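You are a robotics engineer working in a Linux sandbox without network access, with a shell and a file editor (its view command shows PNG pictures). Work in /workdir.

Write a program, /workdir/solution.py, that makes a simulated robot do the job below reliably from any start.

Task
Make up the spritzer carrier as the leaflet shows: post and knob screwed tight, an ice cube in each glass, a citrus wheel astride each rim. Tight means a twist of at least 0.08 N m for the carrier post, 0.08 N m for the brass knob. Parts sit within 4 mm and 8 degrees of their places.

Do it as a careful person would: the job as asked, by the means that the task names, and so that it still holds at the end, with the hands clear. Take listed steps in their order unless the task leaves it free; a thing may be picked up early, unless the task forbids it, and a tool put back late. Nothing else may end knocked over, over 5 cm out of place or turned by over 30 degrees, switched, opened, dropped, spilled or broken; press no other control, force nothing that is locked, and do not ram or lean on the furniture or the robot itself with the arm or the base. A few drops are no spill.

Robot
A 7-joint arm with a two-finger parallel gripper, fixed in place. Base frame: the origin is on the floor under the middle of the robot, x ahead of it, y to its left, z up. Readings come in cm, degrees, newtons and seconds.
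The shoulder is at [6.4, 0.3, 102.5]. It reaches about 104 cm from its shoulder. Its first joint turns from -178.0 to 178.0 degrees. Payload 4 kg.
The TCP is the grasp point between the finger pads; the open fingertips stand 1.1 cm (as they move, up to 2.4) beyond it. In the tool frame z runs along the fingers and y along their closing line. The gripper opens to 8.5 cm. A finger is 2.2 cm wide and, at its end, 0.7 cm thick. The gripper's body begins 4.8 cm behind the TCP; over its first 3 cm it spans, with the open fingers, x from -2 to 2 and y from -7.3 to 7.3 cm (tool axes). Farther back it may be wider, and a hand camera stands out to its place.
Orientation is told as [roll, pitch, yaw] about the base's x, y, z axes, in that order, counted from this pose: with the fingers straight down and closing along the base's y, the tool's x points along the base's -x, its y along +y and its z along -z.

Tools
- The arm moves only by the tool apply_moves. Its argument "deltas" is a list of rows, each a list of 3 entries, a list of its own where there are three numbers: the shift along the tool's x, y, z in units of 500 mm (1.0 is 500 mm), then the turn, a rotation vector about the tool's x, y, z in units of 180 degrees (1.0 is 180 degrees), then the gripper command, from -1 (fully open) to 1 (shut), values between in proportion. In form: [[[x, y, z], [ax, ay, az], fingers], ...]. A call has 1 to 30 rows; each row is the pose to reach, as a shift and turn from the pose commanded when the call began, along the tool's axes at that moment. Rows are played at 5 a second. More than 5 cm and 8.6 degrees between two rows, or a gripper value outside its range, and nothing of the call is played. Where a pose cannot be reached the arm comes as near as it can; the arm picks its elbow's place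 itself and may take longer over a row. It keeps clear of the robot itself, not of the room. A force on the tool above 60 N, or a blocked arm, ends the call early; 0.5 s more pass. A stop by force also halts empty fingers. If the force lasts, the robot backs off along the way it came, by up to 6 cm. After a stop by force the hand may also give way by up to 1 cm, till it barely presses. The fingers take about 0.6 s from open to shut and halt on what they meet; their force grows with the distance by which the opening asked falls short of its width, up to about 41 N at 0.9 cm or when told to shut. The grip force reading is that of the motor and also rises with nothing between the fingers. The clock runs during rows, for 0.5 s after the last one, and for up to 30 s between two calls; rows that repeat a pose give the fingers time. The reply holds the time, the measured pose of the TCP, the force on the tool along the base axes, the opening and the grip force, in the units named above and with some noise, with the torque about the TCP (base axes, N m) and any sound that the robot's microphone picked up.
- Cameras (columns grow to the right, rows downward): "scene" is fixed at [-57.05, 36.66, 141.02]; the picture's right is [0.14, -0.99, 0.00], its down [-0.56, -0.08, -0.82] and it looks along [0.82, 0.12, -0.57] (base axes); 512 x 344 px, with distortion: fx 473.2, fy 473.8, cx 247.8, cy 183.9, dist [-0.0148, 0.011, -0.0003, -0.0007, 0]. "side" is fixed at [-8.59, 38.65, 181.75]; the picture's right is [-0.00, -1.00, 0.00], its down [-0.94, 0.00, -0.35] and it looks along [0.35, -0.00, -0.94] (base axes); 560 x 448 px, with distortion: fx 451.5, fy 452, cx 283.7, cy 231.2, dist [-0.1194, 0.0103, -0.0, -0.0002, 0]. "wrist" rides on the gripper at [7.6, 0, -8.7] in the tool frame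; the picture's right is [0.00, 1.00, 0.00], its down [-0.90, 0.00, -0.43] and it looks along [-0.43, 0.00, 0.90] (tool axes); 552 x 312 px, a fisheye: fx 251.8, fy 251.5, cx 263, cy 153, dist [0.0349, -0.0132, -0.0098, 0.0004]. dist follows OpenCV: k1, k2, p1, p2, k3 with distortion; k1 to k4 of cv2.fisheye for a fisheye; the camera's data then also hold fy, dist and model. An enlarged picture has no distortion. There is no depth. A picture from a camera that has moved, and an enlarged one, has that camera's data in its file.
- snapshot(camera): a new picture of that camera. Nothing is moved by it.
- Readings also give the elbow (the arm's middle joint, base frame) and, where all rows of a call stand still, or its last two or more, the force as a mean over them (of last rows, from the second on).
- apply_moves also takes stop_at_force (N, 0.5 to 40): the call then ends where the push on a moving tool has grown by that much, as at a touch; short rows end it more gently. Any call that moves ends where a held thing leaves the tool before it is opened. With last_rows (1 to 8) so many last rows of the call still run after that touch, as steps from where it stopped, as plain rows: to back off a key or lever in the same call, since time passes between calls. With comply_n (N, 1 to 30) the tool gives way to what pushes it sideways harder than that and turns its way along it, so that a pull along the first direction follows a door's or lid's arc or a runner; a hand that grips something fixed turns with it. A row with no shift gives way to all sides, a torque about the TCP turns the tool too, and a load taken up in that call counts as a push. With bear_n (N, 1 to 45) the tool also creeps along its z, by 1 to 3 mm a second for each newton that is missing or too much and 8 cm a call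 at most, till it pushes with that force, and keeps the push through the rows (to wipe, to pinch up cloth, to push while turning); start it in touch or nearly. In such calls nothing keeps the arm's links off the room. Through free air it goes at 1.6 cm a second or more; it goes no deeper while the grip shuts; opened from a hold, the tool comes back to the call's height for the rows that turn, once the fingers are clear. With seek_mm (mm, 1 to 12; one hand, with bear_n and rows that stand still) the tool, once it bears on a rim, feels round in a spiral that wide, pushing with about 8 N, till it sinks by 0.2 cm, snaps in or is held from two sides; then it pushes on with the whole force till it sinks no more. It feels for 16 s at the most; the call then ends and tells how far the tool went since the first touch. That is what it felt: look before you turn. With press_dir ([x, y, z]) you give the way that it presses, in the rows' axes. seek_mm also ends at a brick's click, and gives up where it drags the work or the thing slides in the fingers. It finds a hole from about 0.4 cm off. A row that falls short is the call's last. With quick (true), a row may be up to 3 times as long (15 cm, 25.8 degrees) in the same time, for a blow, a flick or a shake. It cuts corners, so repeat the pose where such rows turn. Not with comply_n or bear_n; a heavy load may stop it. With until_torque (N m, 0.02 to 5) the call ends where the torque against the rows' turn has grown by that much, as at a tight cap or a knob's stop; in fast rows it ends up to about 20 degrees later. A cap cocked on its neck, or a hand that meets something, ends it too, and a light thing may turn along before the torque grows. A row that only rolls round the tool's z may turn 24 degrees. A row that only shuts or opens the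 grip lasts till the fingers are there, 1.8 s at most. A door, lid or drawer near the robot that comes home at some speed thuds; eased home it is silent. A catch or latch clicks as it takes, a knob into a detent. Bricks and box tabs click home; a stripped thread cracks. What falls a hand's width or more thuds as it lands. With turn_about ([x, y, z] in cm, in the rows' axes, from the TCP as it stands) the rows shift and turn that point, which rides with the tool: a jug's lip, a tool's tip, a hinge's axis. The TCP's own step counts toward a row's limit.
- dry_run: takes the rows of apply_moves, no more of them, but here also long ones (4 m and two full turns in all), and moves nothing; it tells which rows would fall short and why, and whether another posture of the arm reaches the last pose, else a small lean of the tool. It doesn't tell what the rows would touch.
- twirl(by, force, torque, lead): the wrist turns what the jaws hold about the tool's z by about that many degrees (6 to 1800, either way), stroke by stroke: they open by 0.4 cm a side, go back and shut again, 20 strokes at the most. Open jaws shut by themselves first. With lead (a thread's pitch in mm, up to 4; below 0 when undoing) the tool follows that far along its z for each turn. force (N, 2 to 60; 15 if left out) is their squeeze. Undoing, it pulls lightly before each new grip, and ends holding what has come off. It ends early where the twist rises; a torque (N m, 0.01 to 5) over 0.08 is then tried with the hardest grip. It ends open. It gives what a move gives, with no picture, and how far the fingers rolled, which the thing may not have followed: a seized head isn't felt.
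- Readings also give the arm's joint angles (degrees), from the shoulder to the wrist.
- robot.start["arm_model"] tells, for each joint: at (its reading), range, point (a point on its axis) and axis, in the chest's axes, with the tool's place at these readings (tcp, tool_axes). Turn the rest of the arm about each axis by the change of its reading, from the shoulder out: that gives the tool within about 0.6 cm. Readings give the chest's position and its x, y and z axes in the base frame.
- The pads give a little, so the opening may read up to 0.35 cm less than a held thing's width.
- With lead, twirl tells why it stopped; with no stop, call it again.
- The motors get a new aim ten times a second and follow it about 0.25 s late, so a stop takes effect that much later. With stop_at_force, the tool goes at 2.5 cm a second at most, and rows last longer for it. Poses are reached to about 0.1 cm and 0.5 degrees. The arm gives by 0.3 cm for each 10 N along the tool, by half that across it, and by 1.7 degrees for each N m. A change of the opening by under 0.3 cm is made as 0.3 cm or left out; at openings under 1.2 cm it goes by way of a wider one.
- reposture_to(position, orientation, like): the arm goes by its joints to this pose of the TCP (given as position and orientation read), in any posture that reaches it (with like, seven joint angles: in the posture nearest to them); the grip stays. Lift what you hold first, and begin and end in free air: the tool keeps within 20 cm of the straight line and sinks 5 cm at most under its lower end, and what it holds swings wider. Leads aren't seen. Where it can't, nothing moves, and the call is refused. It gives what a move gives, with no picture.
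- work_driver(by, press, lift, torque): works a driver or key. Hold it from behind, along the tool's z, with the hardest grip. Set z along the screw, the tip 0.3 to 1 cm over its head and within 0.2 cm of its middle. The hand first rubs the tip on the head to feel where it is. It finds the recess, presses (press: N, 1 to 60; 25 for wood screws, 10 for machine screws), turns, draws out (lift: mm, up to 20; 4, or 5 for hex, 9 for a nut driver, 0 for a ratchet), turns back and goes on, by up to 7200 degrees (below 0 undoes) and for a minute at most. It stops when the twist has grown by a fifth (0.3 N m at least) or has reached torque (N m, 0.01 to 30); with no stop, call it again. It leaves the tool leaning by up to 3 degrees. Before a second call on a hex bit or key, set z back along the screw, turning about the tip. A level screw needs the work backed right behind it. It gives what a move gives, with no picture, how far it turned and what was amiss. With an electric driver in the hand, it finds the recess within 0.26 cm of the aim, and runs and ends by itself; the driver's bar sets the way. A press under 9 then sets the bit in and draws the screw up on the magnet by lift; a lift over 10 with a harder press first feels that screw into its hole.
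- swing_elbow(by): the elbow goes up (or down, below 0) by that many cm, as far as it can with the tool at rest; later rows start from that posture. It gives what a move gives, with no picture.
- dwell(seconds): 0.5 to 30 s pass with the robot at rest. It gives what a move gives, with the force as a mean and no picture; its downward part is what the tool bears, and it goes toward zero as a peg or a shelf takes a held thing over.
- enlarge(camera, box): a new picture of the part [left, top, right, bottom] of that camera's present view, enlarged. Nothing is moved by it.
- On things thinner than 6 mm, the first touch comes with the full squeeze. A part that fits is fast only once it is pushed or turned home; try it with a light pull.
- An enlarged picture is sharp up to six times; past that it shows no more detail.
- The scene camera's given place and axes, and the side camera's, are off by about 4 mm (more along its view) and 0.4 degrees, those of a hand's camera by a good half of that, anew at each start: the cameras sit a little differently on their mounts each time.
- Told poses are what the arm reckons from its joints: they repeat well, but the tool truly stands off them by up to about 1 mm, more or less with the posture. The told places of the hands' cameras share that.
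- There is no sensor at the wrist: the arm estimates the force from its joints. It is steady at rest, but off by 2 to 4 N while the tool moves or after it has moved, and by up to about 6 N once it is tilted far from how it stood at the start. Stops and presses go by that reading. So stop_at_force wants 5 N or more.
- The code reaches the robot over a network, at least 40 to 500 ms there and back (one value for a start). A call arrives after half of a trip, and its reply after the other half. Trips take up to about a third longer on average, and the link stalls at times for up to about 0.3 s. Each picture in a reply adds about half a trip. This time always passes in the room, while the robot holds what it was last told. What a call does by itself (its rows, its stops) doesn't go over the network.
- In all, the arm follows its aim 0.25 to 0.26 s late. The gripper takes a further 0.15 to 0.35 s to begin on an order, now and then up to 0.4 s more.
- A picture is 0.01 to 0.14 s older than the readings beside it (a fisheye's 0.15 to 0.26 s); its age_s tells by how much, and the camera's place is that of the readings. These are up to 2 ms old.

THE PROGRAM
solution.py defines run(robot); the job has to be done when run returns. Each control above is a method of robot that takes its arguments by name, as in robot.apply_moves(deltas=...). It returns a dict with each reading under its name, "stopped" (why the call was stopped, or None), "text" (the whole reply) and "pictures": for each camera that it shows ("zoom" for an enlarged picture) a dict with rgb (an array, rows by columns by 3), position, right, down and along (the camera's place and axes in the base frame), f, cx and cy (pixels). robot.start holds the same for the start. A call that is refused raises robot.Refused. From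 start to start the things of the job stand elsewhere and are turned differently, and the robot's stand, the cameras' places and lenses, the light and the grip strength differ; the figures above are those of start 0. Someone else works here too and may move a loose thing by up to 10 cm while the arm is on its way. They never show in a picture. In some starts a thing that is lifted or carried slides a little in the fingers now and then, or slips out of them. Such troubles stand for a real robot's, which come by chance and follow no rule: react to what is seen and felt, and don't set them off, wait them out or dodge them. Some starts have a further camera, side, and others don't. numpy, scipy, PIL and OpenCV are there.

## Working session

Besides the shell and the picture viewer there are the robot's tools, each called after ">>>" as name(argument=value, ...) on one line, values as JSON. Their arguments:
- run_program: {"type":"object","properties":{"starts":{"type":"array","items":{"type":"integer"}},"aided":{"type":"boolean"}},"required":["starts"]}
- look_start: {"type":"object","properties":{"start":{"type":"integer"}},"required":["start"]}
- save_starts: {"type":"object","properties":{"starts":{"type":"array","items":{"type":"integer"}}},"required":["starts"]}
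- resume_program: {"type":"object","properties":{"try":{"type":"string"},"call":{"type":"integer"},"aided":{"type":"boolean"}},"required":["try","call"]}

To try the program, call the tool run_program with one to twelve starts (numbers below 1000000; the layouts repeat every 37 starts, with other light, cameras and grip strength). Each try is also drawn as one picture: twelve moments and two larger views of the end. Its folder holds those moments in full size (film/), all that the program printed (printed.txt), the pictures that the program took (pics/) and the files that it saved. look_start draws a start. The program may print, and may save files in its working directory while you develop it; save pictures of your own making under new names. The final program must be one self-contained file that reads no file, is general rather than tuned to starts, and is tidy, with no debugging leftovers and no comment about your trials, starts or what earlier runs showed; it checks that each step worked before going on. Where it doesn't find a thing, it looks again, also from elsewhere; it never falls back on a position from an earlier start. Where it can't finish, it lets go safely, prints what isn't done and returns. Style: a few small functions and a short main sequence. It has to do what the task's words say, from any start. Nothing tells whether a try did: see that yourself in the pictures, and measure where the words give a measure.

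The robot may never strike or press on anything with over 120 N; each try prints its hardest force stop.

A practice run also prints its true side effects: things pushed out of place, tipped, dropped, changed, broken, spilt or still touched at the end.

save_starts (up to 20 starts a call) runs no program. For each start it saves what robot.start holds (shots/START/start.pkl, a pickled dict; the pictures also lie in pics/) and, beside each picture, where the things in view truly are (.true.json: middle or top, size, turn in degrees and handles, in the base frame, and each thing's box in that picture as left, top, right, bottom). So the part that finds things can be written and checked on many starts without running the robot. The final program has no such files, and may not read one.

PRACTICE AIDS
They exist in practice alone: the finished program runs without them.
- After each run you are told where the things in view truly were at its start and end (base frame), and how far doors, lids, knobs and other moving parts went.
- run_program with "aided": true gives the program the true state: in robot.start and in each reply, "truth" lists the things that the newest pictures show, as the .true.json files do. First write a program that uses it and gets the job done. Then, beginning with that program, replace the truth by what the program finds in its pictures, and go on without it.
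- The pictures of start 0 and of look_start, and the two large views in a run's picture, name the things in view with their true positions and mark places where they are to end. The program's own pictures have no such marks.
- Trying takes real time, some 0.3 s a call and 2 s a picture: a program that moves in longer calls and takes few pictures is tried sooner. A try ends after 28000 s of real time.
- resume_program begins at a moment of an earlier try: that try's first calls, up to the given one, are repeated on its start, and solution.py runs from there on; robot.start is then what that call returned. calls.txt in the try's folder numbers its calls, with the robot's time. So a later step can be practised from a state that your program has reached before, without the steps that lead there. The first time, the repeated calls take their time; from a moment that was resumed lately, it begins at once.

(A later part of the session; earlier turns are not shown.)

View /workdir/runs/079_start189/film.png

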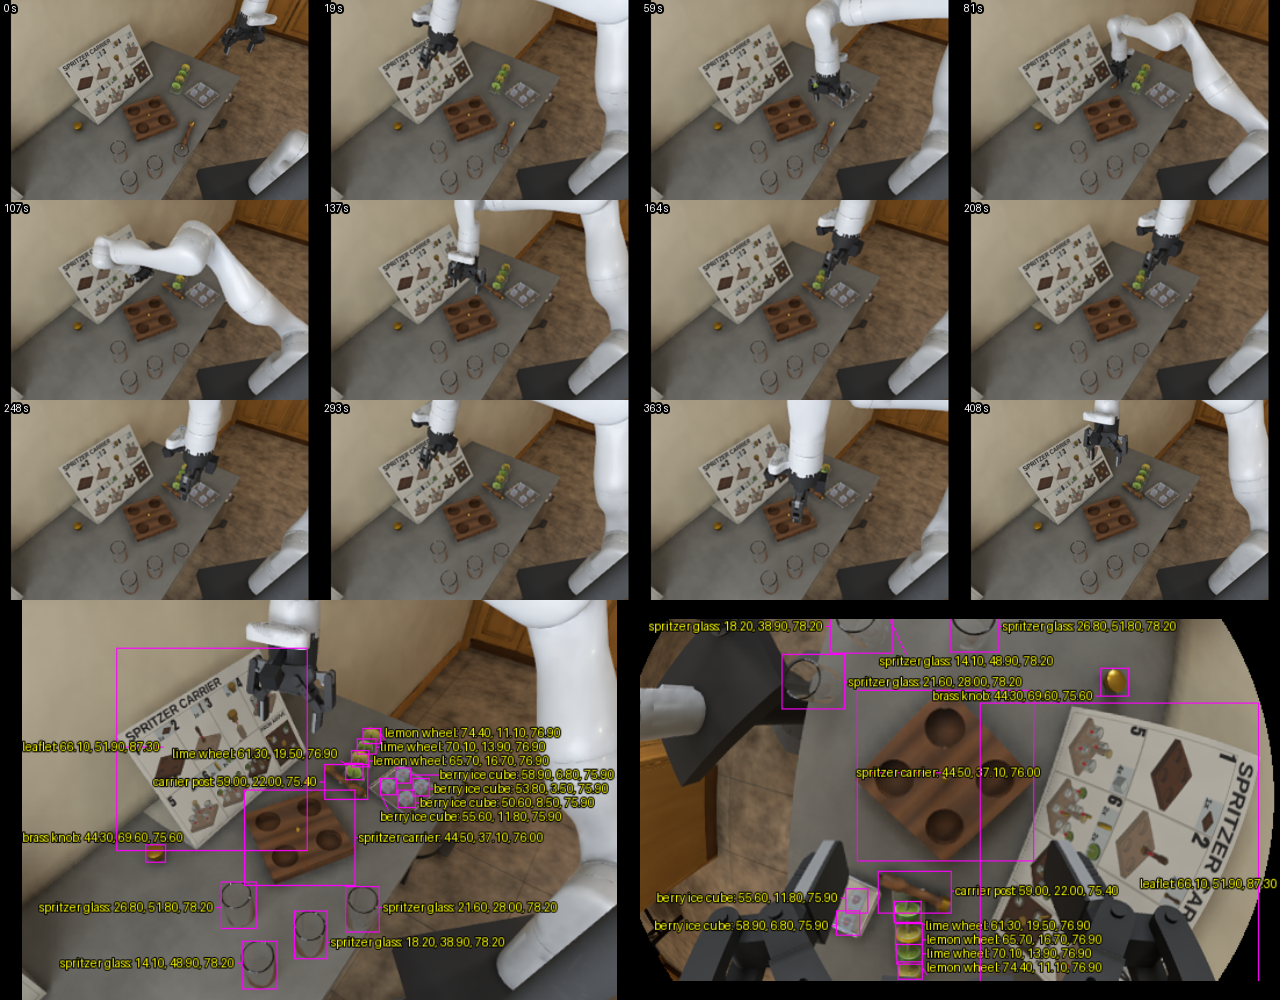

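```bash
cd /workdir && sed -n 24,110p runs/079_start189/log.txt | cut -c1-260 | grep -v "^ *#[0-9]* pic"; cat tmp/off.py; cat tmp/rec.py
```

```text
 #22 apply_m 15  t 43.5 r25 [42.82, 38.27, 96.85] F [0.2, -1.1, -0.2] gap 8.53 0.0 q21,41,-36,69,11,77,96 
 search ['post'] 1.5 37,18:0.97 93,9:0.34 92,8:0.31 37,20:0.30 82,47:0.25 44,71:0.23 28,25:0.22 84,47:0.20
 search ['cube'] 1.9 56,12:0.95 51,9:0.94 54,4:0.93 59,7:0.91 84,58:0.35 -4,21:0.31 7,23:0.30 82,44:0.22
 search ['wheel'] 3.6 74,11:0.78 61,20:0.74 66,17:0.63 70,14:0.52 93,7:0.43 32,23:0.41 91,7:0.30 64,15:0.24
 search ['knob'] 2.2 44,70:0.86 84,62:0.32 73,58:0.30 36,20:0.27 82,47:0.26 70,15:0.26 66,17:0.23 61,20:0.22
 search ['glass'] 8.5 18,39:0.96 14,49:0.95 27,52:0.95 22,28:0.90 79,42:0.34 70,69:0.34 73,36:0.29 67,68:0.29
-> survey mount [-0.06  0.07  0.29  0.07  0.02  0.13] carrier (44.48 37.12 74.00|104.4 t0.0) post(37.28 18.29 75.51|145.8 t91.2) cube(55.59 11.88 74.50|34.6 t0.0) cube(50.55 8.60 74.50|27.5 t0.0) cube(53.83 3.60 74.50|31.4 t0.0) cube(58.87 6.85 74.50|40.1 t0.0
fill ==== post (44.48 37.12 76.80|104.4 t0.0)
 close_on post (37.28 18.29 75.51|145.8 t91.2) cost 4.1 (6.5, 0.5, 1.76, 2.8600000000000003, -90, 0, True, 0, 0)
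  #24 apply_m 28  t 59.5 r50 [32.84, 23.65, 97.47] F [0.1, -1.2, 0.2] gap 8.53 0.0 q49,17,7,99,1,71,-77 
  #25 apply_m 6  t 61.4 r51 [32.77, 23.62, 86.11] F [0.4, -0.1, -0.3] gap 8.53 0.1 q49,27,8,110,0,52,-76 
  -> sight 0.97 [ 31.37  22.29  75.33] 
  #27 apply_m 2  t 63.5 r52 [32.57, 23.41, 84.59] F [-1.4, -0.4, 0.1] gap 2.83 0.0 q49,29,8,111,-1,49,-75 
  #28 apply_m 15 {'stop_at_force': 6} t 67.3 r53 [32.03, 22.29, 77.24] F [-1.2, -0.7, -0.6] gap 2.83 0.0 q48,37,7,116,-2,36,-74 
  #29 apply_m 5  t 69.5 r54 [31.99, 22.27, 77.22] F [-0.9, -0.6, -0.1] gap 1.76 30.6 q48,37,7,116,-2,36,-74 
 #30 apply_m 7  t 71.6 r55 [32.03, 22.29, 81.45] F [0.2, 0.4, -2.5] gap 1.76 30.6 q48,31,8,115,-1,43,-74 
 set_aside 
  #31 apply_m 16  t 75.6 r57 [67.86, 27.75, 87.95] F [-0.2, 0.1, -2.0] gap 1.76 31.3 q27,60,10,38,-8,81,-66 
  #32 apply_m 4  t 77.2 r59 [67.9, 27.8, 81.39] F [0.6, -0.1, -2.5] gap 1.76 31.1 q27,63,10,43,-8,73,-66 
  -> measure_held q0.83,0.85,0.85,0.85 [ 67.53  28.18  79.48] vs plan [-0.02  0.   -0.01  0.2  -0.38 -0.16] 
  #34 apply_m 15 {'stop_at_force': 6} t 81.5 r61 [67.86, 27.81, 77.27] F [-0.1, -1.4, 0.1] gap 1.76 30.1 q28,65,10,46,-8,68,-66 
  #35 apply_m 5  t 83.7 r62 [67.86, 27.84, 77.18] F [0.8, -1.4, -0.3] gap 2.89 0.1 q28,65,10,46,-8,68,-66 
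  #36 apply_m 7  t 85.8 r63 [67.85, 27.79, 86.23] F [0.1, -0.2, -0.2] gap 2.89 0.0 q28,60,10,40,-8,79,-67 
 close_on post (72.41 23.18 75.50|134.4 t91.0) cost 2.1 (6.5, 0.5, 1.76, 2.8600000000000003, -50, 0, True, 0, 0)
  #37 apply_m 13  t 90.4 r65 [62.81, 32.91, 97.13] F [-1.6, 2.1, -1.9] gap 8.53 0.0 q59,53,29,53,18,75,-91 
  #38 apply_m 7  t 92.5 r66 [62.85, 32.88, 83.56] F [-0.3, 1.3, -1.2] gap 8.53 0.1 q60,62,29,60,17,61,-99 
  -> sight 0.97 [ 67.59  28.09  75.33] 
  #40 apply_m 2  t 94.7 r68 [63.6, 32.21, 82.39] F [-1.0, 0.6, -1.5] gap 2.83 0.0 q59,64,29,60,16,61,-99 
  #41 apply_m 16 {'stop_at_force': 6} t 98.7 r69 [67.08, 28.66, 76.79] F [-0.9, 1.4, -1.5] gap 2.83 0.1 q55,69,29,60,16,54,-99 
  #42 apply_m 5  t 100.8 r70 [67.1, 28.64, 76.78] F [-0.6, 1.7, -1.5] gap 1.76 30.3 q55,69,29,60,16,54,-99 
 #43 apply_m 7  t 103.0 r71 [67.05, 28.61, 81.06] F [0.6, 0.1, -3.1] gap 1.76 31.0 q55,65,30,60,17,57,-97 
 put 
  line_up 
   #44 apply_m 30  t 106.9 r72 [57.0, 34.19, 91.46] F [0.3, -0.9, -1.3] gap 0.0 22.1 q59,55,15,59,31,78,-31 ['heard: thud', 'stopped in row 16: the held thing left the tool; the commanded pose is now the measured one']
   TROUBLE in line_up the thing has slipped from the fingers
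Looking again: the thing has slipped from the fingers.
recover 
 #45 apply_m 7  t 109.1 r73 [56.99, 34.14, 100.53] F [0.0, 0.8, -0.8] gap 0.0 22.6 q59,50,15,51,31,87,-23 
 #46 apply_m 5  t 111.6 r74 [57.0, 34.14, 100.45] F [-0.1, 0.7, -0.8] gap 8.53 0.1 q59,50,15,51,31,87,-23 
survey 
 #47 apply_m 8  t 114.0 r75 [35.51, 22.22, 110.04] F [0.6, -0.5, -1.8] gap 8.53 0.1 q39,4,3,91,0,79,0 
 #48 repostu   t 115.2 r75 [35.63, 22.2, 109.99] F [0.3, 0.0, -1.3] gap 8.53 0.1 q39,4,3,91,0,79,0 
 #49 apply_m 2  t 116.3 r76 [35.52, 22.2, 109.99] F [0.7, -0.4, -0.8] gap 8.53 0.0 q39,4,3,91,0,79,0 
 #51 apply_m 7  t 119.0 r77 [45.76, 4.82, 110.03] F [-0.1, -1.9, -1.5] gap 8.53 0.0 q20,10,17,85,-3,82,3 
 #53 apply_m 7  t 121.6 r79 [67.56, 7.51, 109.96] F [0.9, 1.3, -1.6] gap 8.53 0.1 q14,28,13,62,-7,70,5 
 #55 apply_m 7  t 124.2 r81 [60.22, 30.03, 110.02] F [0.5, -0.6, -2.4] gap 8.53 0.0 q32,28,5,62,-3,69,1 
 #57 apply_m 7  t 126.9 r82 [45.06, 48.13, 109.96] F [1.1, 0.0, -1.8] gap 8.53 0.0 q51,28,0,62,0,69,0 
 #59 apply_m 7  t 129.6 r84 [24.19, 59.26, 110.02] F [0.9, -0.3, -1.4] gap 8.53 0.1 q68,28,-7,62,4,69,-2 
 #61 apply_m 7  t 132.2 r86 [21.71, 36.79, 109.99] F [0.0, 0.2, -1.8] gap 8.53 0.1 q60,10,-7,84,1,82,-1 
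 -> track_carrier q0.99 (44.48 37.13 74.00|104.4 t0.0)
 #63 apply_m 14  t 136.3 r88 [42.78, 38.19, 96.84] F [0.2, -1.1, -0.4] gap 8.53 0.1 q29,37,-18,70,0,76,104 
 -> track_carrier q0.94 (44.48 37.10 74.00|104.4 t0.0)
 -> judge post False False q0.00  off [ 0.   0.   0.4  0.   0.   0. ] 
 find_strays post
  search ['post'] 1.5 93,8:0.34 56,20:0.34 92,8:0.32 98,3:0.29 63,25:0.28 58,21:0.27 63,26:0.26 63,25:0.26
  search ['post'] 4.3 33,43:0.10
  #65 apply_m 18  t 143.7 r94 [35.54, 22.25, 110.0] F [0.6, -0.1, -0.8] gap 8.53 0.0 q39,4,3,91,0,79,0 
  #66 repostu   t 144.8 r94 [35.54, 22.25, 109.99] F [-0.5, -0.4, -1.9] gap 8.53 0.0 q39,4,3,91,0,79,0 
  #67 apply_m 2  t 146.0 r94 [35.55, 22.24, 109.99] F [-0.5, -0.4, -2.0] gap 8.53 0.1 q39,4,3,91,0,79,0 
  #69 apply_m 7  t 148.5 r96 [45.76, 4.8, 110.02] F [-0.3, 1.5, -0.6] gap 8.53 0.1 q20,10,17,85,-3,83,3 
  #71 apply_m 7  t 151.1 r98 [67.61, 7.51, 110.02] F [0.9, -1.1, -1.2] gap 8.53 0.0 q13,28,12,62,-7,69,4 
  #73 apply_m 7  t 153.6 r99 [60.18, 30.02, 110.0] F [1.3, 0.1, -1.7] gap 8.53 0.1 q31,28,5,62,-2,69,2 
  #75 apply_m 7  t 156.3 r101 [45.0, 48.07, 109.97] F [2.0, -0.6, -0.7] gap 8.53 0.0 q50,28,0,62,0,69,0 
  #77 apply_m 7  t 158.8 r103 [24.11, 59.24, 109.97] F [1.4, -0.4, -2.1] gap 8.53 0.1 q68,28,-7,62,4,69,-2 
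  #79 apply_m 7  t 161.4 r105 [21.66, 36.79, 110.0] F [0.0, -0.1, -1.6] gap 8.53 0.1 q60,10,-7,85,1,82,-1 
  search ['post'] 1.5 
  search ['post'] 4.3 
import sys; sys.path.insert(0,'/workdir/tmp')
import rec
exec(open('/workdir/final.py').read())
np.set_printoptions(precision=2,suppress=True,linewidth=200,sign=' ')
def mk(r,screens=()):
    r=dict(r,fingers=[apply(r['tool'],p) for p in finger_shape(r['gap'])])
    return View(r,r['cast'] if r['cast'] is not None else colour_cast([r]),r['mount'] if r['mount'] is not None else np.eye(4),r['fingers']+list(screens))
def true(r,kind,xyz):
    ts=[t for t in r['truth'] or [] if kind in t['name'].split()[-1]]
    return min(ts,key=lambda t:norm(np.array(t['centre'])-xyz)) if ts else None
def draw(r,v,outs,pose,col=(0,255,0),im=None):
    im=r['rgb'].copy() if im is None else im
    for o in outs:
        p,_=v.silhouette(o.parts,pose)
        if len(p):
            for u in v.project(apply(pose,p)): cv2.circle(im,(int(round(u[0]*4)),int(round(u[1]*4))),5,col,-1,cv2.LINE_AA,2)
    return im
def fmt(p): return '(%.2f %.2f %.2f|%.1f t%.1f)'%(*p[:3,3],bearing(p[:,0]) if abs(p[2,2])>.7 else bearing(p[:,2]),angle_between(p[:3,2],UP))
import pickle,sys,cv2,numpy as np
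sys.path.insert(0,'/workdir')
def load(run):
    R=pickle.load(open('/workdir/runs/%s/rec.pkl'%run,'rb'))
    for r in R: r['rgb']=cv2.imdecode(r['rgb'],1)
    return R
def sheet(ims,out,nc=3,size=420):
    t=[]
    for im in ims:
        s=size/max(im.shape[:2]); im=cv2.resize(im,None,fx=s,fy=s,interpolation=cv2.INTER_AREA); c=np.zeros((size,size,3),np.uint8); c[:im.shape[0],:im.shape[1]]=im; t.append(c)
    while len(t)%nc: t.append(np.zeros_like(t[0]))
    cv2.imwrite(out,np.vstack([np.hstack(t[i:i+nc]) for i in range(0,len(t),nc)])[...,::-1])
if __name__=='__main__':
    R=load(sys.argv[1])
    if len(sys.argv)==2:
        print(' '.join('%d:%s'%(i,r['where'][-3]+('/'+r['held'][0] if r['held'] else '')) for i,r in enumerate(R) if 'tour' not in r['where']))
    else:
        ii=[int(a) for a in sys.argv[2].split(',')]
        sheet([R[i]['rgb'] for i in ii],'/workdir/tmp/a.png',int(sys.argv[3]) if len(sys.argv)>3 else 3,int(sys.argv[4]) if len(sys.argv)>4 else 420)
```

```bash
cd /workdir && grep -n "search\|adopt\|TROUBLE\|-> survey" runs/079_start189/log.txt | sed -n 14,34p | cut -c1-620; cat src/b_shapes.py; python3 tmp/rec.py 079_start189
```

```text
127:  search ['post'] 1.5 58,20:0.16
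128:  search ['post'] 4.3 61,20:0.03
145:  search ['post'] 1.5 63,25:0.19 64,24:0.15
146:  search ['post'] 4.3 
163:  search ['post'] 1.5 57,21:0.19 60,23:0.17
164:  search ['post'] 4.3 59,21:0.08
182:  search ['post'] 1.5 65,26:0.98 97,13:0.32 92,8:0.31 62,23:0.30 93,9:0.30 63,25:0.27 63,25:0.25 56,20:0.25
183:  search ['post'] 4.3 
200:  search ['post'] 1.5 65,26:0.97
201:  search ['post'] 4.3 65,26:0.15
202:  -> adopt post [ 58.77  21.85  75.43] (64.61 25.77 75.53|-146.1 t90.8) 
203:-> survey mount [-0.06  0.07  0.29  0.07  0.02  0.13] carrier (44.48 37.10 74.00|104.4 t0.0) cube(55.58 11.90 74.50|35.1 t0.0) cube(50.54 8.61 74.50|27.5 t0.0) cube(53.82 3.60 74.50|30.9 t0.0) cube(58.86 6.87 74.50|38.7 t0.0) lemon(74.42 11.13 76.95|56.8 t0.0) lime(61.27 19.59 76.95|59.3 t0.0) lemon(65.70 16.78 76.95|56.7 t0.0) lime(70.07 13.94 76.95|57.7 t0.0) knob(44.30 69.65 74.00|0.0 t0.0) glass(18.18 38.99 74.00|0.0 t0.0) glass(14.15 48.89 74.00|0.0 t0.0) glass(26.86 51.82 74.00|0.0 t0.0) glass(21.64 28.04 74.00|0.0 t0.0) post(64.61 25.77 75.53|-146.1 t90.8) leaflet(59.16 45.49 74.00|-47.1 t0.0)
206:  TROUBLE in make_room the post is out of reach
233:-> survey mount [-0.06  0.07  0.29  0.07  0.02  0.13] carrier (44.47 37.10 74.00|104.4 t0.0) cube(55.59 11.87 74.50|35.4 t0.0) cube(50.55 8.60 74.50|27.6 t0.0) cube(53.84 3.58 74.50|31.2 t0.0) cube(58.88 6.83 74.50|38.7 t0.0) lemon(74.46 11.11 76.95|57.5 t0.0) lime(61.29 19.55 76.95|59.3 t0.0) lemon(65.75 16.72 76.95|56.4 t0.0) lime(70.08 13.97 76.95|59.3 t0.0) knob(44.29 69.61 74.00|0.0 t0.0) glass(18.18 38.97 74.00|0.0 t0.0) glass(14.14 48.87 74.00|0.0 t0.0) glass(26.85 51.80 74.00|0.0 t0.0) glass(21.63 28.02 74.00|0.0 t0.0) post(64.65 25.84 75.45|-146.0 t90.9) leaflet(59.16 45.49 74.00|-47.1 t0.0)
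236:  TROUBLE in make_room the post is out of reach
263:-> survey mount [-0.06  0.07  0.29  0.07  0.02  0.13] carrier (44.47 37.12 74.00|104.4 t0.0) cube(55.58 11.90 74.50|35.4 t0.0) cube(50.55 8.62 74.50|27.2 t0.0) cube(53.83 3.62 74.50|31.0 t0.0) cube(58.86 6.88 74.50|38.8 t0.0) lemon(74.41 11.14 76.95|57.4 t0.0) lime(61.28 19.59 76.95|59.1 t0.0) lemon(65.72 16.73 76.95|56.1 t0.0) lime(70.05 13.98 76.95|59.1 t0.0) knob(44.29 69.62 74.00|0.0 t0.0) glass(18.18 38.98 74.00|0.0 t0.0) glass(14.14 48.87 74.00|0.0 t0.0) glass(26.85 51.80 74.00|0.0 t0.0) glass(21.64 28.03 74.00|0.0 t0.0) post(64.62 25.86 75.53|-146.0 t91.0) leaflet(59.16 45.49 74.00|-47.1 t0.0)
266:  TROUBLE in make_room the post is out of reach
293:-> survey mount [-0.06  0.07  0.29  0.07  0.02  0.13] carrier (44.48 37.07 74.00|104.4 t0.0) cube(55.59 11.87 74.50|35.2 t0.0) cube(50.55 8.59 74.50|27.2 t0.0) cube(53.84 3.57 74.50|31.1 t0.0) cube(58.88 6.82 74.50|38.6 t0.0) lemon(74.46 11.07 76.95|57.1 t0.0) lime(61.30 19.56 76.95|59.6 t0.0) lemon(65.76 16.72 76.95|56.2 t0.0) lime(70.09 13.94 76.95|59.9 t0.0) knob(44.30 69.63 74.00|0.0 t0.0) glass(18.17 38.98 74.00|0.0 t0.0) glass(14.14 48.87 74.00|0.0 t0.0) glass(26.84 51.80 74.00|0.0 t0.0) glass(21.62 28.03 74.00|0.0 t0.0) post(64.65 25.84 75.47|-146.0 t91.0) leaflet(59.16 45.49 74.00|-47.1 t0.0)
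296:  TROUBLE in make_room the post is out of reach
323:-> survey mount [-0.06  0.07  0.29  0.07  0.02  0.13] carrier (44.45 37.08 74.00|104.4 t0.0) cube(55.57 11.88 74.50|35.3 t0.0) cube(50.54 8.60 74.50|27.4 t0.0) cube(53.82 3.60 74.50|31.0 t0.0) cube(58.84 6.87 74.50|38.7 t0.0) lemon(74.42 11.12 76.95|57.4 t0.0) lime(61.27 19.56 76.95|58.6 t0.0) lemon(65.72 16.72 76.95|56.0 t0.0) lime(70.06 13.96 76.95|58.1 t0.0) knob(44.30 69.61 74.00|0.0 t0.0) glass(18.17 38.97 74.00|0.0 t0.0) glass(14.14 48.87 74.00|0.0 t0.0) glass(26.85 51.80 74.00|0.0 t0.0) glass(21.62 28.02 74.00|0.0 t0.0) post(64.61 25.85 75.51|-146.0 t91.0) leaflet(59.16 45.49 74.00|-47.1 t0.0)
326:  TROUBLE in make_room the post is out of reach


# ---------------------------------------------------------------- shapes
# A shape is a list of convex parts, each given by its corner points. A thing's own frame
# has its origin in the middle of its foot (a wheel's in its hub) and z pointing to its top.

def box(xs, ys, zs):
    return np.array(list(product(xs, ys, zs)), float)


def rings(*profile, at=(0.0, 0.0), n=40):
    """Points on circles, given as (radius, height), round an upright axis."""
    a = np.linspace(0, 2 * np.pi, n, endpoint=False)
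    return np.vstack([np.c_[at[0] + r * np.cos(a), at[1] + r * np.sin(a), np.full(n, z)] for r, z in profile])


def rounded_cube(half, radius):
    ball = np.array([p for p in product((-1, 0, 1), repeat=3) if any(p)], float)
    ball *= radius / norm(ball, axis=1)[:, None]
    inner = (radius - half, half - radius)
    corners = (box(inner, inner, inner)[:, None] + ball).reshape(-1, 3)
    return corners[ConvexHull(corners).vertices]


DECK, POCKET_FLOOR, CARRIER_STUD = 2.8, 1.2, 1.2
POST_HEIGHT, POST_STUD = 12.5, 1.0
GLASS_HEIGHT, GLASS_FLOOR, RIM_RADIUS, WHEEL_SLOT = 8.5, 0.9, 2.73, 0.7
POCKETS = 5.39 * np.array([(1, 1), (-1, 1), (-1, -1), (1, -1)])

SHAPES = {
    "carrier": [box((-9.8, 9.8), (-9.8, 9.8), (0, DECK))],
    "post": [rings((1.48, 0), (1.48, 1.42), (0.88, 2.05)), rings((0.88, 2.05), (0.88, 8.55)),
             rings((0.88, 8.55), (1.27, 9.15), (1.27, POST_HEIGHT)),
             rings((0.36, POST_HEIGHT), (0.36, POST_HEIGHT + POST_STUD))],
    "knob": [rings((1.87, 1.55), (1.87, 2.8), (1.3, 3.05), (0.3, 3.3)), rings((1.18, 0), (1.18, 1.55))],
    "glass": [rings((2.9, 0), (2.9, GLASS_HEIGHT))],
    "cube": [rounded_cube(1.37, 0.2) + 1.4 * UP],
    "wheel": [apply(turn("x", 90), rings((2.38, -0.39), (2.38, 0.39)))],
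    "rack": [box((-3, 3), (-3.2, 3.2), (-2.9, -2.4)), box((-0.15, 0.15), (-3.2, 3.2), (-2.4, 0.7))],
    "dish": [box((-4, 4), (-4, 4), (-0.5, 0.7))],
    "leaflet": [np.vstack([box((-21, 21), (0, 0.5), (0,)), box((-21, 21), (14.3, 14.8), (26.5,))]),
                box((-21, 21), (0, 19.3), (0, 0.3))],
}


def finger_tip(gap):
    """How far the finger tips stand beyond the tool point at this opening."""
    return np.sqrt(32.5 - (gap / 2 - 0.6) ** 2) - 3.28


def finger_shape(gap):
    y, z = gap / 2, finger_tip(gap)
    one = [box((-1.1, 1.1), (y, y + 0.7), (z - 3.8, z)),
           box((-0.8, 0.8), (y + 0.7, y + 1.3), (z - 3.8, z - 0.7)),
           np.vstack([box((-1.4, 1.4), (y, y + 3.1), (z - 4.3,)), box((-1.4, 1.4), (y, y + 1.4), (z - 3.6,)),
                      box((-2, 2), (1.0, 6.9), (-7.3,))])]
    return one + [part * [1, -1, 1] for part in one] + [box((-2, 2), (-3.5, 3.5), (-8.3, -4.8))]
7:pictures_over 8:pictures_over 9:pictures_over 10:pictures_over 11:sight 12:look_at_held/post 13:sight 21:pictures_over 71:pictures_over 79:pictures_over 87:pictures_over 95:pictures_over
```

```bash
cd /workdir && cat src/c_vision.py; cat src/a_geom.py
```

```text
# ---------------------------------------------------------------- vision
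# A thing is known by outlines: parts whose picture stands out in a colour channel by some contrast.

Outline = namedtuple("Outline", "parts channel contrast")
# A look is a thing in one resting pose. It is sought by its signs in a plan at some height and at
# these yaws; then its outlines are fitted with some play.
Look = namedtuple("Look", "outlines signs rest height blur yaws play")
FLAT, ROUND = (1, 1, 0, 0, 0, 10), (1, 1, 0, 0, 0, 0)
# Shares of an outline that has to meet edges in the pictures.
LIKELY, FAIR, SURE = 0.3, 0.45, 0.55
OUTLINES = {
    "carrier": [Outline(SHAPES["carrier"], "warm", 0.5),
                Outline([rings((2.98, DECK), at=at) for at in POCKETS], "dark", 0.25)],
    "post": [Outline(SHAPES["post"], "warm", 0.5)],
    "knob": [Outline(SHAPES["knob"], "yellow", 0.9)],
    "glass": [Outline([rings((2.9, GLASS_HEIGHT))], "dark", 0.3), Outline([rings((2.62, GLASS_HEIGHT))], "light", 0.3)],
    "cube": [Outline(SHAPES["cube"], "cool", 0.1)],
    "wheel": [Outline(SHAPES["wheel"], "yellow", 0.8)],
    "leaflet": [Outline(SHAPES["leaflet"][:1], "light", 0.4)],
}
RIM = rings((2.62, GLASS_HEIGHT), (2.9, GLASS_HEIGHT)).reshape(2, -1, 3)
SIGNS = {
    **OUTLINES,
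    "post": OUTLINES["post"] + [Outline([rings((1.5, 0), (1.5, 1.5))], "yellow", 0.7)],
    "glass": [Outline([RIM[:, [k - 1, k]].reshape(-1, 3) for k in range(RIM.shape[1])], "dark", 0.8)],
    "cube": OUTLINES["cube"] + [Outline([rings((0.8, 1.4))], "berry", 0.15)],
    "leaflet": [Outline([box((-21, 21), (0, 3), (0,))], "light", 0.4)],
}


def look_of(kind, rest, height, blur, yaws=(0,), play=FLAT):
    return Look(OUTLINES[kind], SIGNS[kind], rest, height, blur, yaws, play)


def lying_glass(tilt, yaws):
    """A glass on its side, or with one end up on something, shows only faint edges."""
    rest = shift(z=2.9 * np.sin(np.radians(tilt)) + 4.25 * np.cos(np.radians(tilt))) @ turn("y", tilt)
    return Look([Outline(SHAPES["glass"], "dark", 0.1)], [Outline(SHAPES["glass"], "edges", 0.01)],
                rest @ shift(z=-4.25), rest[2, 3], 1.0, yaws, (1, 1, 0.3, 0, 5, 10))


# Things as they are laid out.
LOOKS = {
    "carrier": look_of("carrier", shift(), DECK, 1.5, range(0, 90, 6)),
    "post": look_of("post", shift(-6.75, 0, 1.5) @ turn("y", 91), 1.5, 0.8, range(0, 360, 8), (1, 1, 0.1, 0, 1.5, 10)),
    "knob": look_of("knob", shift(), 2.2, 0.8, play=ROUND),
    "glass": look_of("glass", shift(), GLASS_HEIGHT, 0.35, play=ROUND),
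    "cube": look_of("cube", shift(z=0.5), 1.9, 0.7, range(0, 90, 15)),
    "wheel": look_of("wheel", shift(z=2.95), 3.6, 0.8, range(0, 180, 15)),
    "leaflet": look_of("leaflet", shift(), 0.0, 1.5),
}
# Things on the bare table, as they are set down there and as they may lie after a fall.
ON_TABLE = {
    "post": [LOOKS["post"]],
    "knob": [LOOKS["knob"],
             look_of("knob", shift(-1.5, 0, 1.09) @ turn("y", 66), 1.9, 0.8, range(0, 360, 15), (1, 1, 0.1, 0, 3, 20))],
    "glass": [LOOKS["glass"], lying_glass(90, range(0, 180, 10)), lying_glass(68, range(0, 360, 10))],
    "cube": [look_of("cube", shift(), 1.4, 0.7, range(0, 90, 15))],
    "wheel": [look_of("wheel", shift(z=2.38), 3.0, 0.8, range(0, 180, 15)),
              look_of("wheel", shift(z=0.4) @ turn("x", 90), 0.8, 0.8, play=ROUND)],
}


def colour_cast(pictures):
    """The camera's tint, as log ratios of red to green and green to blue, taken from the grey table."""
    logs = np.log(np.concatenate([p["rgb"][:2 * len(p["rgb"]) // 3].reshape(-1, 3) for p in pictures]) + 4.0)
    return np.median(logs[:, :2] - logs[:, 1:], axis=0)


def camera_pose(picture):
    return np.vstack([np.c_[picture["right"], picture["down"], picture["along"], picture["position"]], [0, 0, 0, 1]])


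def edges(rgb):
    light = np.log(cv2.GaussianBlur(rgb.astype(np.float32), (0, 0), 0.8) + 4).mean(axis=2)
    return np.minimum(abs(light - cv2.GaussianBlur(light, (0, 0), 2.5)), 0.05)


class View:
    """An enlarged picture from the hand's camera. The mount corrects the camera's told place, screens hide
    parts of the view, and edges that an earlier picture from the same place shows too are left out."""

    def __init__(self, picture, cast, mount, screens):
        self.told, self.mount = camera_pose(picture), mount
        self.f, self.centre = picture["f"], np.array([picture["cx"], picture["cy"]])
        logs = np.log(cv2.GaussianBlur(picture["rgb"].astype(np.float32), (0, 0), 0.8) + 4)
        red, yellow = logs[..., 0] - logs[..., 1] - float(cast[0]), logs[..., 1] - logs[..., 2] - float(cast[1])
        light = logs.mean(axis=2)
        self.channels = {"light": light, "dark": -light, "red": red, "yellow": np.clip(yellow, 0, 1),
                         "warm": np.clip(red + np.minimum(yellow, 0.4), -0.1, 0.7),
                         "cool": np.clip(-yellow - np.minimum(red, 0), -0.1, 0.25),
                         "berry": np.clip(red - yellow, -0.05, 0.3), "edges": edges(picture["rgb"])}
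        if "earlier" in picture:
            old = cv2.dilate(cv2.GaussianBlur(edges(picture["earlier"]), (0, 0), 1), np.ones((3, 3)))
            self.channels["edges"] = np.maximum(self.channels["edges"] - old, 0)
        self.clear = np.pad(np.ones(np.array(light.shape) - 2, np.float32), 1)
        for part in screens:
            corners = np.clip(self.project(part), -5e3, 5e3).astype(np.int32)
            cv2.fillConvexPoly(self.clear, cv2.convexHull(corners), 0)
        self.clear = cv2.erode(self.clear, np.ones((11, 11)))

    def project(self, points):
        seen = apply(inv(self.told @ self.mount), points)
        return self.centre + self.f * seen[..., :2] / np.maximum(seen[..., 2:], 0.5)

    def read(self, channel, pixels):
        image = self.clear if channel == "clear" else self.channels[channel]
        return cv2.remap(image, pixels.astype(np.float32), None, cv2.INTER_LINEAR, borderMode=cv2.BORDER_REPLICATE)

    def silhouette(self, parts, pose):
        """Points of the parts that make their visible outline, and its outward normals in the picture."""
        hulls = []
        for part in parts:
            pixels = self.project(apply(pose, part)).astype(np.float32)
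            order = cv2.convexHull(pixels, returnPoints=False).ravel()
            hulls.append((part[order], pixels[order]))
        points, normals = [], []
        for own, (corners, pixels) in enumerate(hulls):
            sides = np.roll(pixels, -1, axis=0) - pixels
            lengths = norm(sides, axis=1) + 1e-6
            marks = np.r_[0, np.cumsum(lengths)]
            along = np.linspace(0, marks[-1], int(np.clip(marks[-1] / 5, 8, 120)), endpoint=False)
            i = np.searchsorted(marks, along, side="right") - 1
            share = ((along - marks[i]) / lengths[i])[:, None]
            point = corners[i] * (1 - share) + np.roll(corners, -1, axis=0)[i] * share
            pixel = self.project(apply(pose, point))
            keep = self.read("clear", pixel[None])[0] > 0.5
            for other, (_, hull) in enumerate(hulls):
                if other != own:
                    keep &= [cv2.pointPolygonTest(hull, tuple(p), True) < -1.5 for p in pixel]
            points.append(point[keep])
            normals.append((sides[i, ::-1] * [1, -1] / lengths[i, None])[keep])
        return np.vstack(points), np.vstack(normals)

    def trace(self, outline, pose, reach):
        """The picture's edges within reach of an outline, or None where too little of it is in view."""
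        points, normals = self.silhouette(outline.parts, pose)
        if len(points) < 6:
            return None
        scale = self.f / max(apply(inv(self.told) @ pose, points)[:, 2].mean(), 1.0)
        width = int(np.clip(reach * scale, 2, 80))
        offsets = np.arange(-width - 3, width + 3.1, 0.5)
        pixels = self.project(apply(pose, points))
        across = pixels[:, None] + offsets[:, None] * normals[:, None]
        profile = sum(self.read(outline.channel, across + k * (normals[:, ::-1] * [1, -1])[:, None])
                      for k in (-1.5, 0, 1.5)) / 3
        slope = -8 * ndimage.gaussian_filter1d(profile, 2.0, axis=1, order=1)[:, 5:-5] / outline.contrast
        before, peak, after = slope[:, :-2], slope[:, 1:-1], slope[:, 2:]
        merit = (peak >= before) * (peak > after) * peak * (1 - 0.3 * (offsets[6:-6] / width) ** 2)
        best = np.arange(len(merit)), merit.argmax(axis=1)
        place = offsets[6 + best[1]] + 0.25 * ((before - after) / np.minimum(before - 2 * peak + after, -1e-6))[best]
        is_edge = merit[best] > 0.25
        return Trace(self, points, normals, pixels + (place * is_edge)[:, None] * normals, is_edge, scale)


class Trace(namedtuple("Trace", "view points normals pixels is_edge scale")):
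    def misses(self, pose):
        """How far the outline at this pose lies from the edges, in units of what they can tell."""
        apart = ((self.view.project(apply(pose, self.points)) - self.pixels) * self.normals).sum(axis=1)
        return np.where(self.is_edge, apart / (0.7 + 0.03 * self.scale), 100.0)


def settle(misses, start, spread, slack):
    """Robust least squares; spread tells how far each unknown is expected to stray from zero."""
    x, stiffness = start.copy(), 1 / np.maximum(spread, 1e-6) ** 2
    for _ in range(4):
        r = misses(x)
        slopes = np.stack([(misses(x + 1e-3 * e) - r) / 1e-3 if s else 0 * r
                           for e, s in zip(np.eye(len(x)), spread)], axis=1)
        weights = 0.2 / (1 + (r / slack) ** 2) ** 2
        x -= np.linalg.solve(slopes.T * weights @ slopes + np.diag(stiffness), slopes.T @ (weights * r) + stiffness * x)
    return x


def fit(outlines, views, pose, spread, reach, pivot=None):
    """Move the pose about the pivot till the outlines lie on the pictures' edges. Twelve spreads instead
    of six fit the camera's mount too. Returns the pose and the share of the outline that met an edge."""
    pivot = pose if pivot is None else pivot
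    spread, mount = np.array(spread, float), views[0].mount

    def placed(x):
        if len(x) > 6:
            for view in views:
                view.mount = mount @ nudge(x[6:])
        return pivot @ nudge(x[:6]) @ inv(pivot) @ pose

    def misses(x):
        where = placed(x)
        return np.concatenate([trace.misses(where) for trace in traces])

    x = np.zeros(len(spread))
    for stride in np.geomspace(reach, 0.12, 4):
        traces = [t for view in views for o in outlines if (t := view.trace(o, placed(x), stride))]
        if not traces:
            return pose, 0.0
        x = settle(misses, x, spread, 1 + 10 * stride)
    hits = abs(misses(x)) < 2
    return placed(x), hits.sum() / (len(hits) + 5)


def best_first(found):
    """Finds, each with the share of its outline that was seen, in the order of that share."""
    return sorted(found, key=lambda find: -find[1])


def seen_from_above(views, channel, grid):
    """The views' mean picture on a level grid of points, and where any of them shows it."""
    total, count = 0.0, 0.0
    for view in views:
        pixels = view.project(grid)
        clear = view.read("clear", pixels)
        total, count = total + clear * view.read(channel, pixels), count + clear
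    seen = count > 0.5
    nearest = ndimage.distance_transform_edt(~seen, return_distances=False, return_indices=True)
    return (total / np.maximum(count, 0.5))[tuple(nearest)], seen


def stencil(outline, pose, blur, step):
    """A filter that gives 1 where the outline's plan stands out by its contrast."""
    plans = [apply(pose, part)[:, :2] for part in outline.parts]
    grid = level_grid((0, 0), max(abs(plan).max() for plan in plans) + 3 * blur, 1.0, step)
    image = np.clip(0.5 - np.min([outside(plan, grid) for plan in plans], axis=0) / step, 0, 1).astype(np.float32)
    edge = image - cv2.GaussianBlur(image, (0, 0), blur / step)
    return edge / (edge * image).sum() / outline.contrast


def level_grid(centre, radius, height, step):
    steps = step * np.arange(-int(radius / step), int(radius / step) + 1)
    x, y = np.meshgrid(centre[0] + steps, centre[1] + steps)
    return np.dstack([x, y, np.full_like(x, height)])


def search(look, views, centre, radius, count):
    """Up to count fitted poses of a thing within a radius, as (pose, share of its outline seen), best first."""
    step = min(look.blur / 2, 0.5)
    size = max(norm(apply(look.rest, part)[:, :2], axis=1).max() for o in look.outlines for part in o.parts)
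    grid = level_grid(centre, radius + size, TABLE + look.height, step)
    plans = [seen_from_above(views, outline.channel, grid) for outline in look.signs]
    scores = np.array([np.min([cv2.filter2D(plan, -1, stencil(o, turn("z", yaw) @ look.rest, look.blur, step))
                               for o, (plan, _) in zip(look.signs, plans)], axis=0) for yaw in look.yaws])
    score = scores.max(axis=0) * plans[0][1] * (norm(grid[..., :2] - centre[:2], axis=2) <= radius)
    found = []
    while len(found) < count and score.max() > 0.15:
        cell = np.unravel_index(score.argmax(), score.shape)
        frame = shift(*grid[cell][:2], TABLE) @ turn("z", look.yaws[scores[:, cell[0], cell[1]].argmax()])
        found.append(fit(look.outlines, views, frame @ look.rest, look.play, look.blur, frame))
        score[norm(grid - grid[cell], axis=2) < max(2.5, size / 2)] = 0
    return best_first(found)


def find_slot(views, pose):
    """The wheel's pose, rolled till its slot lies on the dullest spoke of the face in view."""
    angles, total = np.arange(0, 360, 2), 0.0
    spokes = np.array([apply(turn("y", angle), [(0, 0, -r) for r in (0.8, 1.1, 1.4, 1.7)]) for angle in angles])
    for view in views:
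        camera = apply(inv(pose), view.told[:3, 3])
        pixels = view.project(apply(pose, spokes + [0, 0.39 * np.sign(camera[1]), 0]))
        weight = view.read("clear", pixels).min() * (camera[1] / norm(camera)) ** 2
        total = total + weight * (view.read("light", pixels) + view.read("yellow", pixels)).mean(axis=1)
    return pose @ turn("y", angles[ndimage.gaussian_filter1d(total, 4, mode="wrap").argmin()])


def find_ice(view, floor):
    """The middle of the bluish patch over a glass's floor, as a shift from that floor's middle, or None."""
    grid = level_grid((0, 0), 2.4, 1.4, 0.1)
    patch = (seen_from_above([view], "cool", apply(floor, grid))[0] > 0.02) & (norm(grid[..., :2], axis=2) < 2.4)
    return shift(*grid[patch].mean(axis=0)[:2]) if patch.mean() > 0.12 else None


def find_held_ice(view, floor, yaw):
    """The pose of the ice on a held glass's floor, or None. The wall bends the light, so only the mouth is used."""
    mouth = view.project(apply(floor, rings((2.5, GLASS_HEIGHT - GLASS_FLOOR)))).astype(np.int32)
    view.clear = cv2.fillConvexPoly(np.zeros_like(view.clear), mouth, 1)
    height = floor[2, 3] - TABLE
    look = Look(OUTLINES["cube"], OUTLINES["cube"], shift(z=height), height + 2.7, 0.5, (yaw,), (0.5, 0.5, 0, 0, 0, 5))
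    return next((pose for pose, share in search(look, [view], floor[:3, 3], 1.0, 1) if share > FAIR), None)


def find_foot(views, pose):
    """The lying glass's pose, end for end if the thick foot, which bends the light more, is at its other end."""
    poses = pose, pose @ shift(z=GLASS_HEIGHT) @ turn("y", 180)
    band = np.array([box((0,), np.linspace(-2.4, 2.4, 25), np.linspace(0.4, 1.4, 11))])
    return max(poses, key=lambda pose: seen_from_above(views, "edges", apply(pose, band))[0].mean())
"""Makes up the spritzer carrier: post, knob, four glasses, four ice cubes, four citrus wheels.

Lengths are in cm and angles in degrees. A pose is a 4 x 4 matrix in the base frame.
"""
from collections import Counter, namedtuple
from contextlib import suppress
from functools import cache, partial
from itertools import chain, islice, product

import cv2
import numpy as np
from scipy import ndimage
from scipy.spatial import ConvexHull, KDTree
from scipy.spatial.transform import Rotation

TABLE = 74.0
UP = np.array([0.0, 0.0, 1.0])
inv, norm = np.linalg.inv, np.linalg.norm


class Trouble(Exception):
    """A step did not work as planned."""


# ---------------------------------------------------------------- geometry

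def wrap(angle, period=360.0):
    return (angle + period / 2) % period - period / 2


def heading(angle):
    return np.array([np.cos(np.radians(angle)), np.sin(np.radians(angle)), 0.0])


def bearing(vector):
    return np.degrees(np.arctan2(vector[1], vector[0]))


def angle_between(a, b):
    return np.degrees(np.arccos(np.clip(a @ b / norm(a) / norm(b), -1, 1)))


def corner(a, b, opposite):
    """A triangle's angle between its sides a and b."""
    return np.degrees(np.arccos((a * a + b * b - opposite ** 2) / (2 * a * b)))


def shift(x=0.0, y=0.0, z=0.0):
    pose = np.eye(4)
    pose[:3, 3] = x, y, z
    return pose


def turn(axis, angle):
    i, j = {"x": (1, 2), "y": (2, 0), "z": (0, 1)}[axis]
    c, s = np.cos(np.radians(angle)), np.sin(np.radians(angle))
    pose = np.eye(4)
    pose[i, i], pose[i, j], pose[j, i], pose[j, j] = c, -s, s, c
    return pose


def nudge(six):
    """The pose made of a shift and a rotation vector."""
    pose = shift(*six[:3])
    pose[:3, :3] = cv2.Rodrigues(np.radians(np.asarray(six[3:], float)))[0]
    return pose


def difference(a, b):
    """Shift and rotation vector that lead from pose a to pose b, in a's axes."""
    step = inv(a) @ b
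    return np.r_[step[:3, 3], Rotation.from_matrix(step[:3, :3]).as_rotvec(degrees=True)]


def near(a, b, distance, angle):
    six = difference(a, b)
    return norm(six[:3]) <= distance and norm(six[3:]) <= angle


def straight(a, b, stride):
    """The poses that lead from a to b in steps of at most the stride and 7.5 degrees."""
    six = difference(a, b)
    count = int(max(norm(six[:3]) / stride, norm(six[3:]) / 7.5)) + 1
    return [a @ nudge(six * k / count) for k in range(1, count + 1)]


def apply(pose, points):
    return np.asarray(points) @ pose[:3, :3].T + pose[:3, 3]


def outside(region, points):
    """How far the points lie outside the region's convex outline, seen from above."""
    sides = ConvexHull(region[:, :2]).equations
    return (points[..., :2] @ sides[:, :2].T + sides[:, 2]).max(axis=-1)


def raised(pose, height):
    return shift(z=height) @ pose


def hand(side, lean=0.0):
    """Tool axes with the camera toward the bearing side and the fingers leaning that way."""
    return turn("z", side) @ turn("x", 180) @ turn("y", lean)
```

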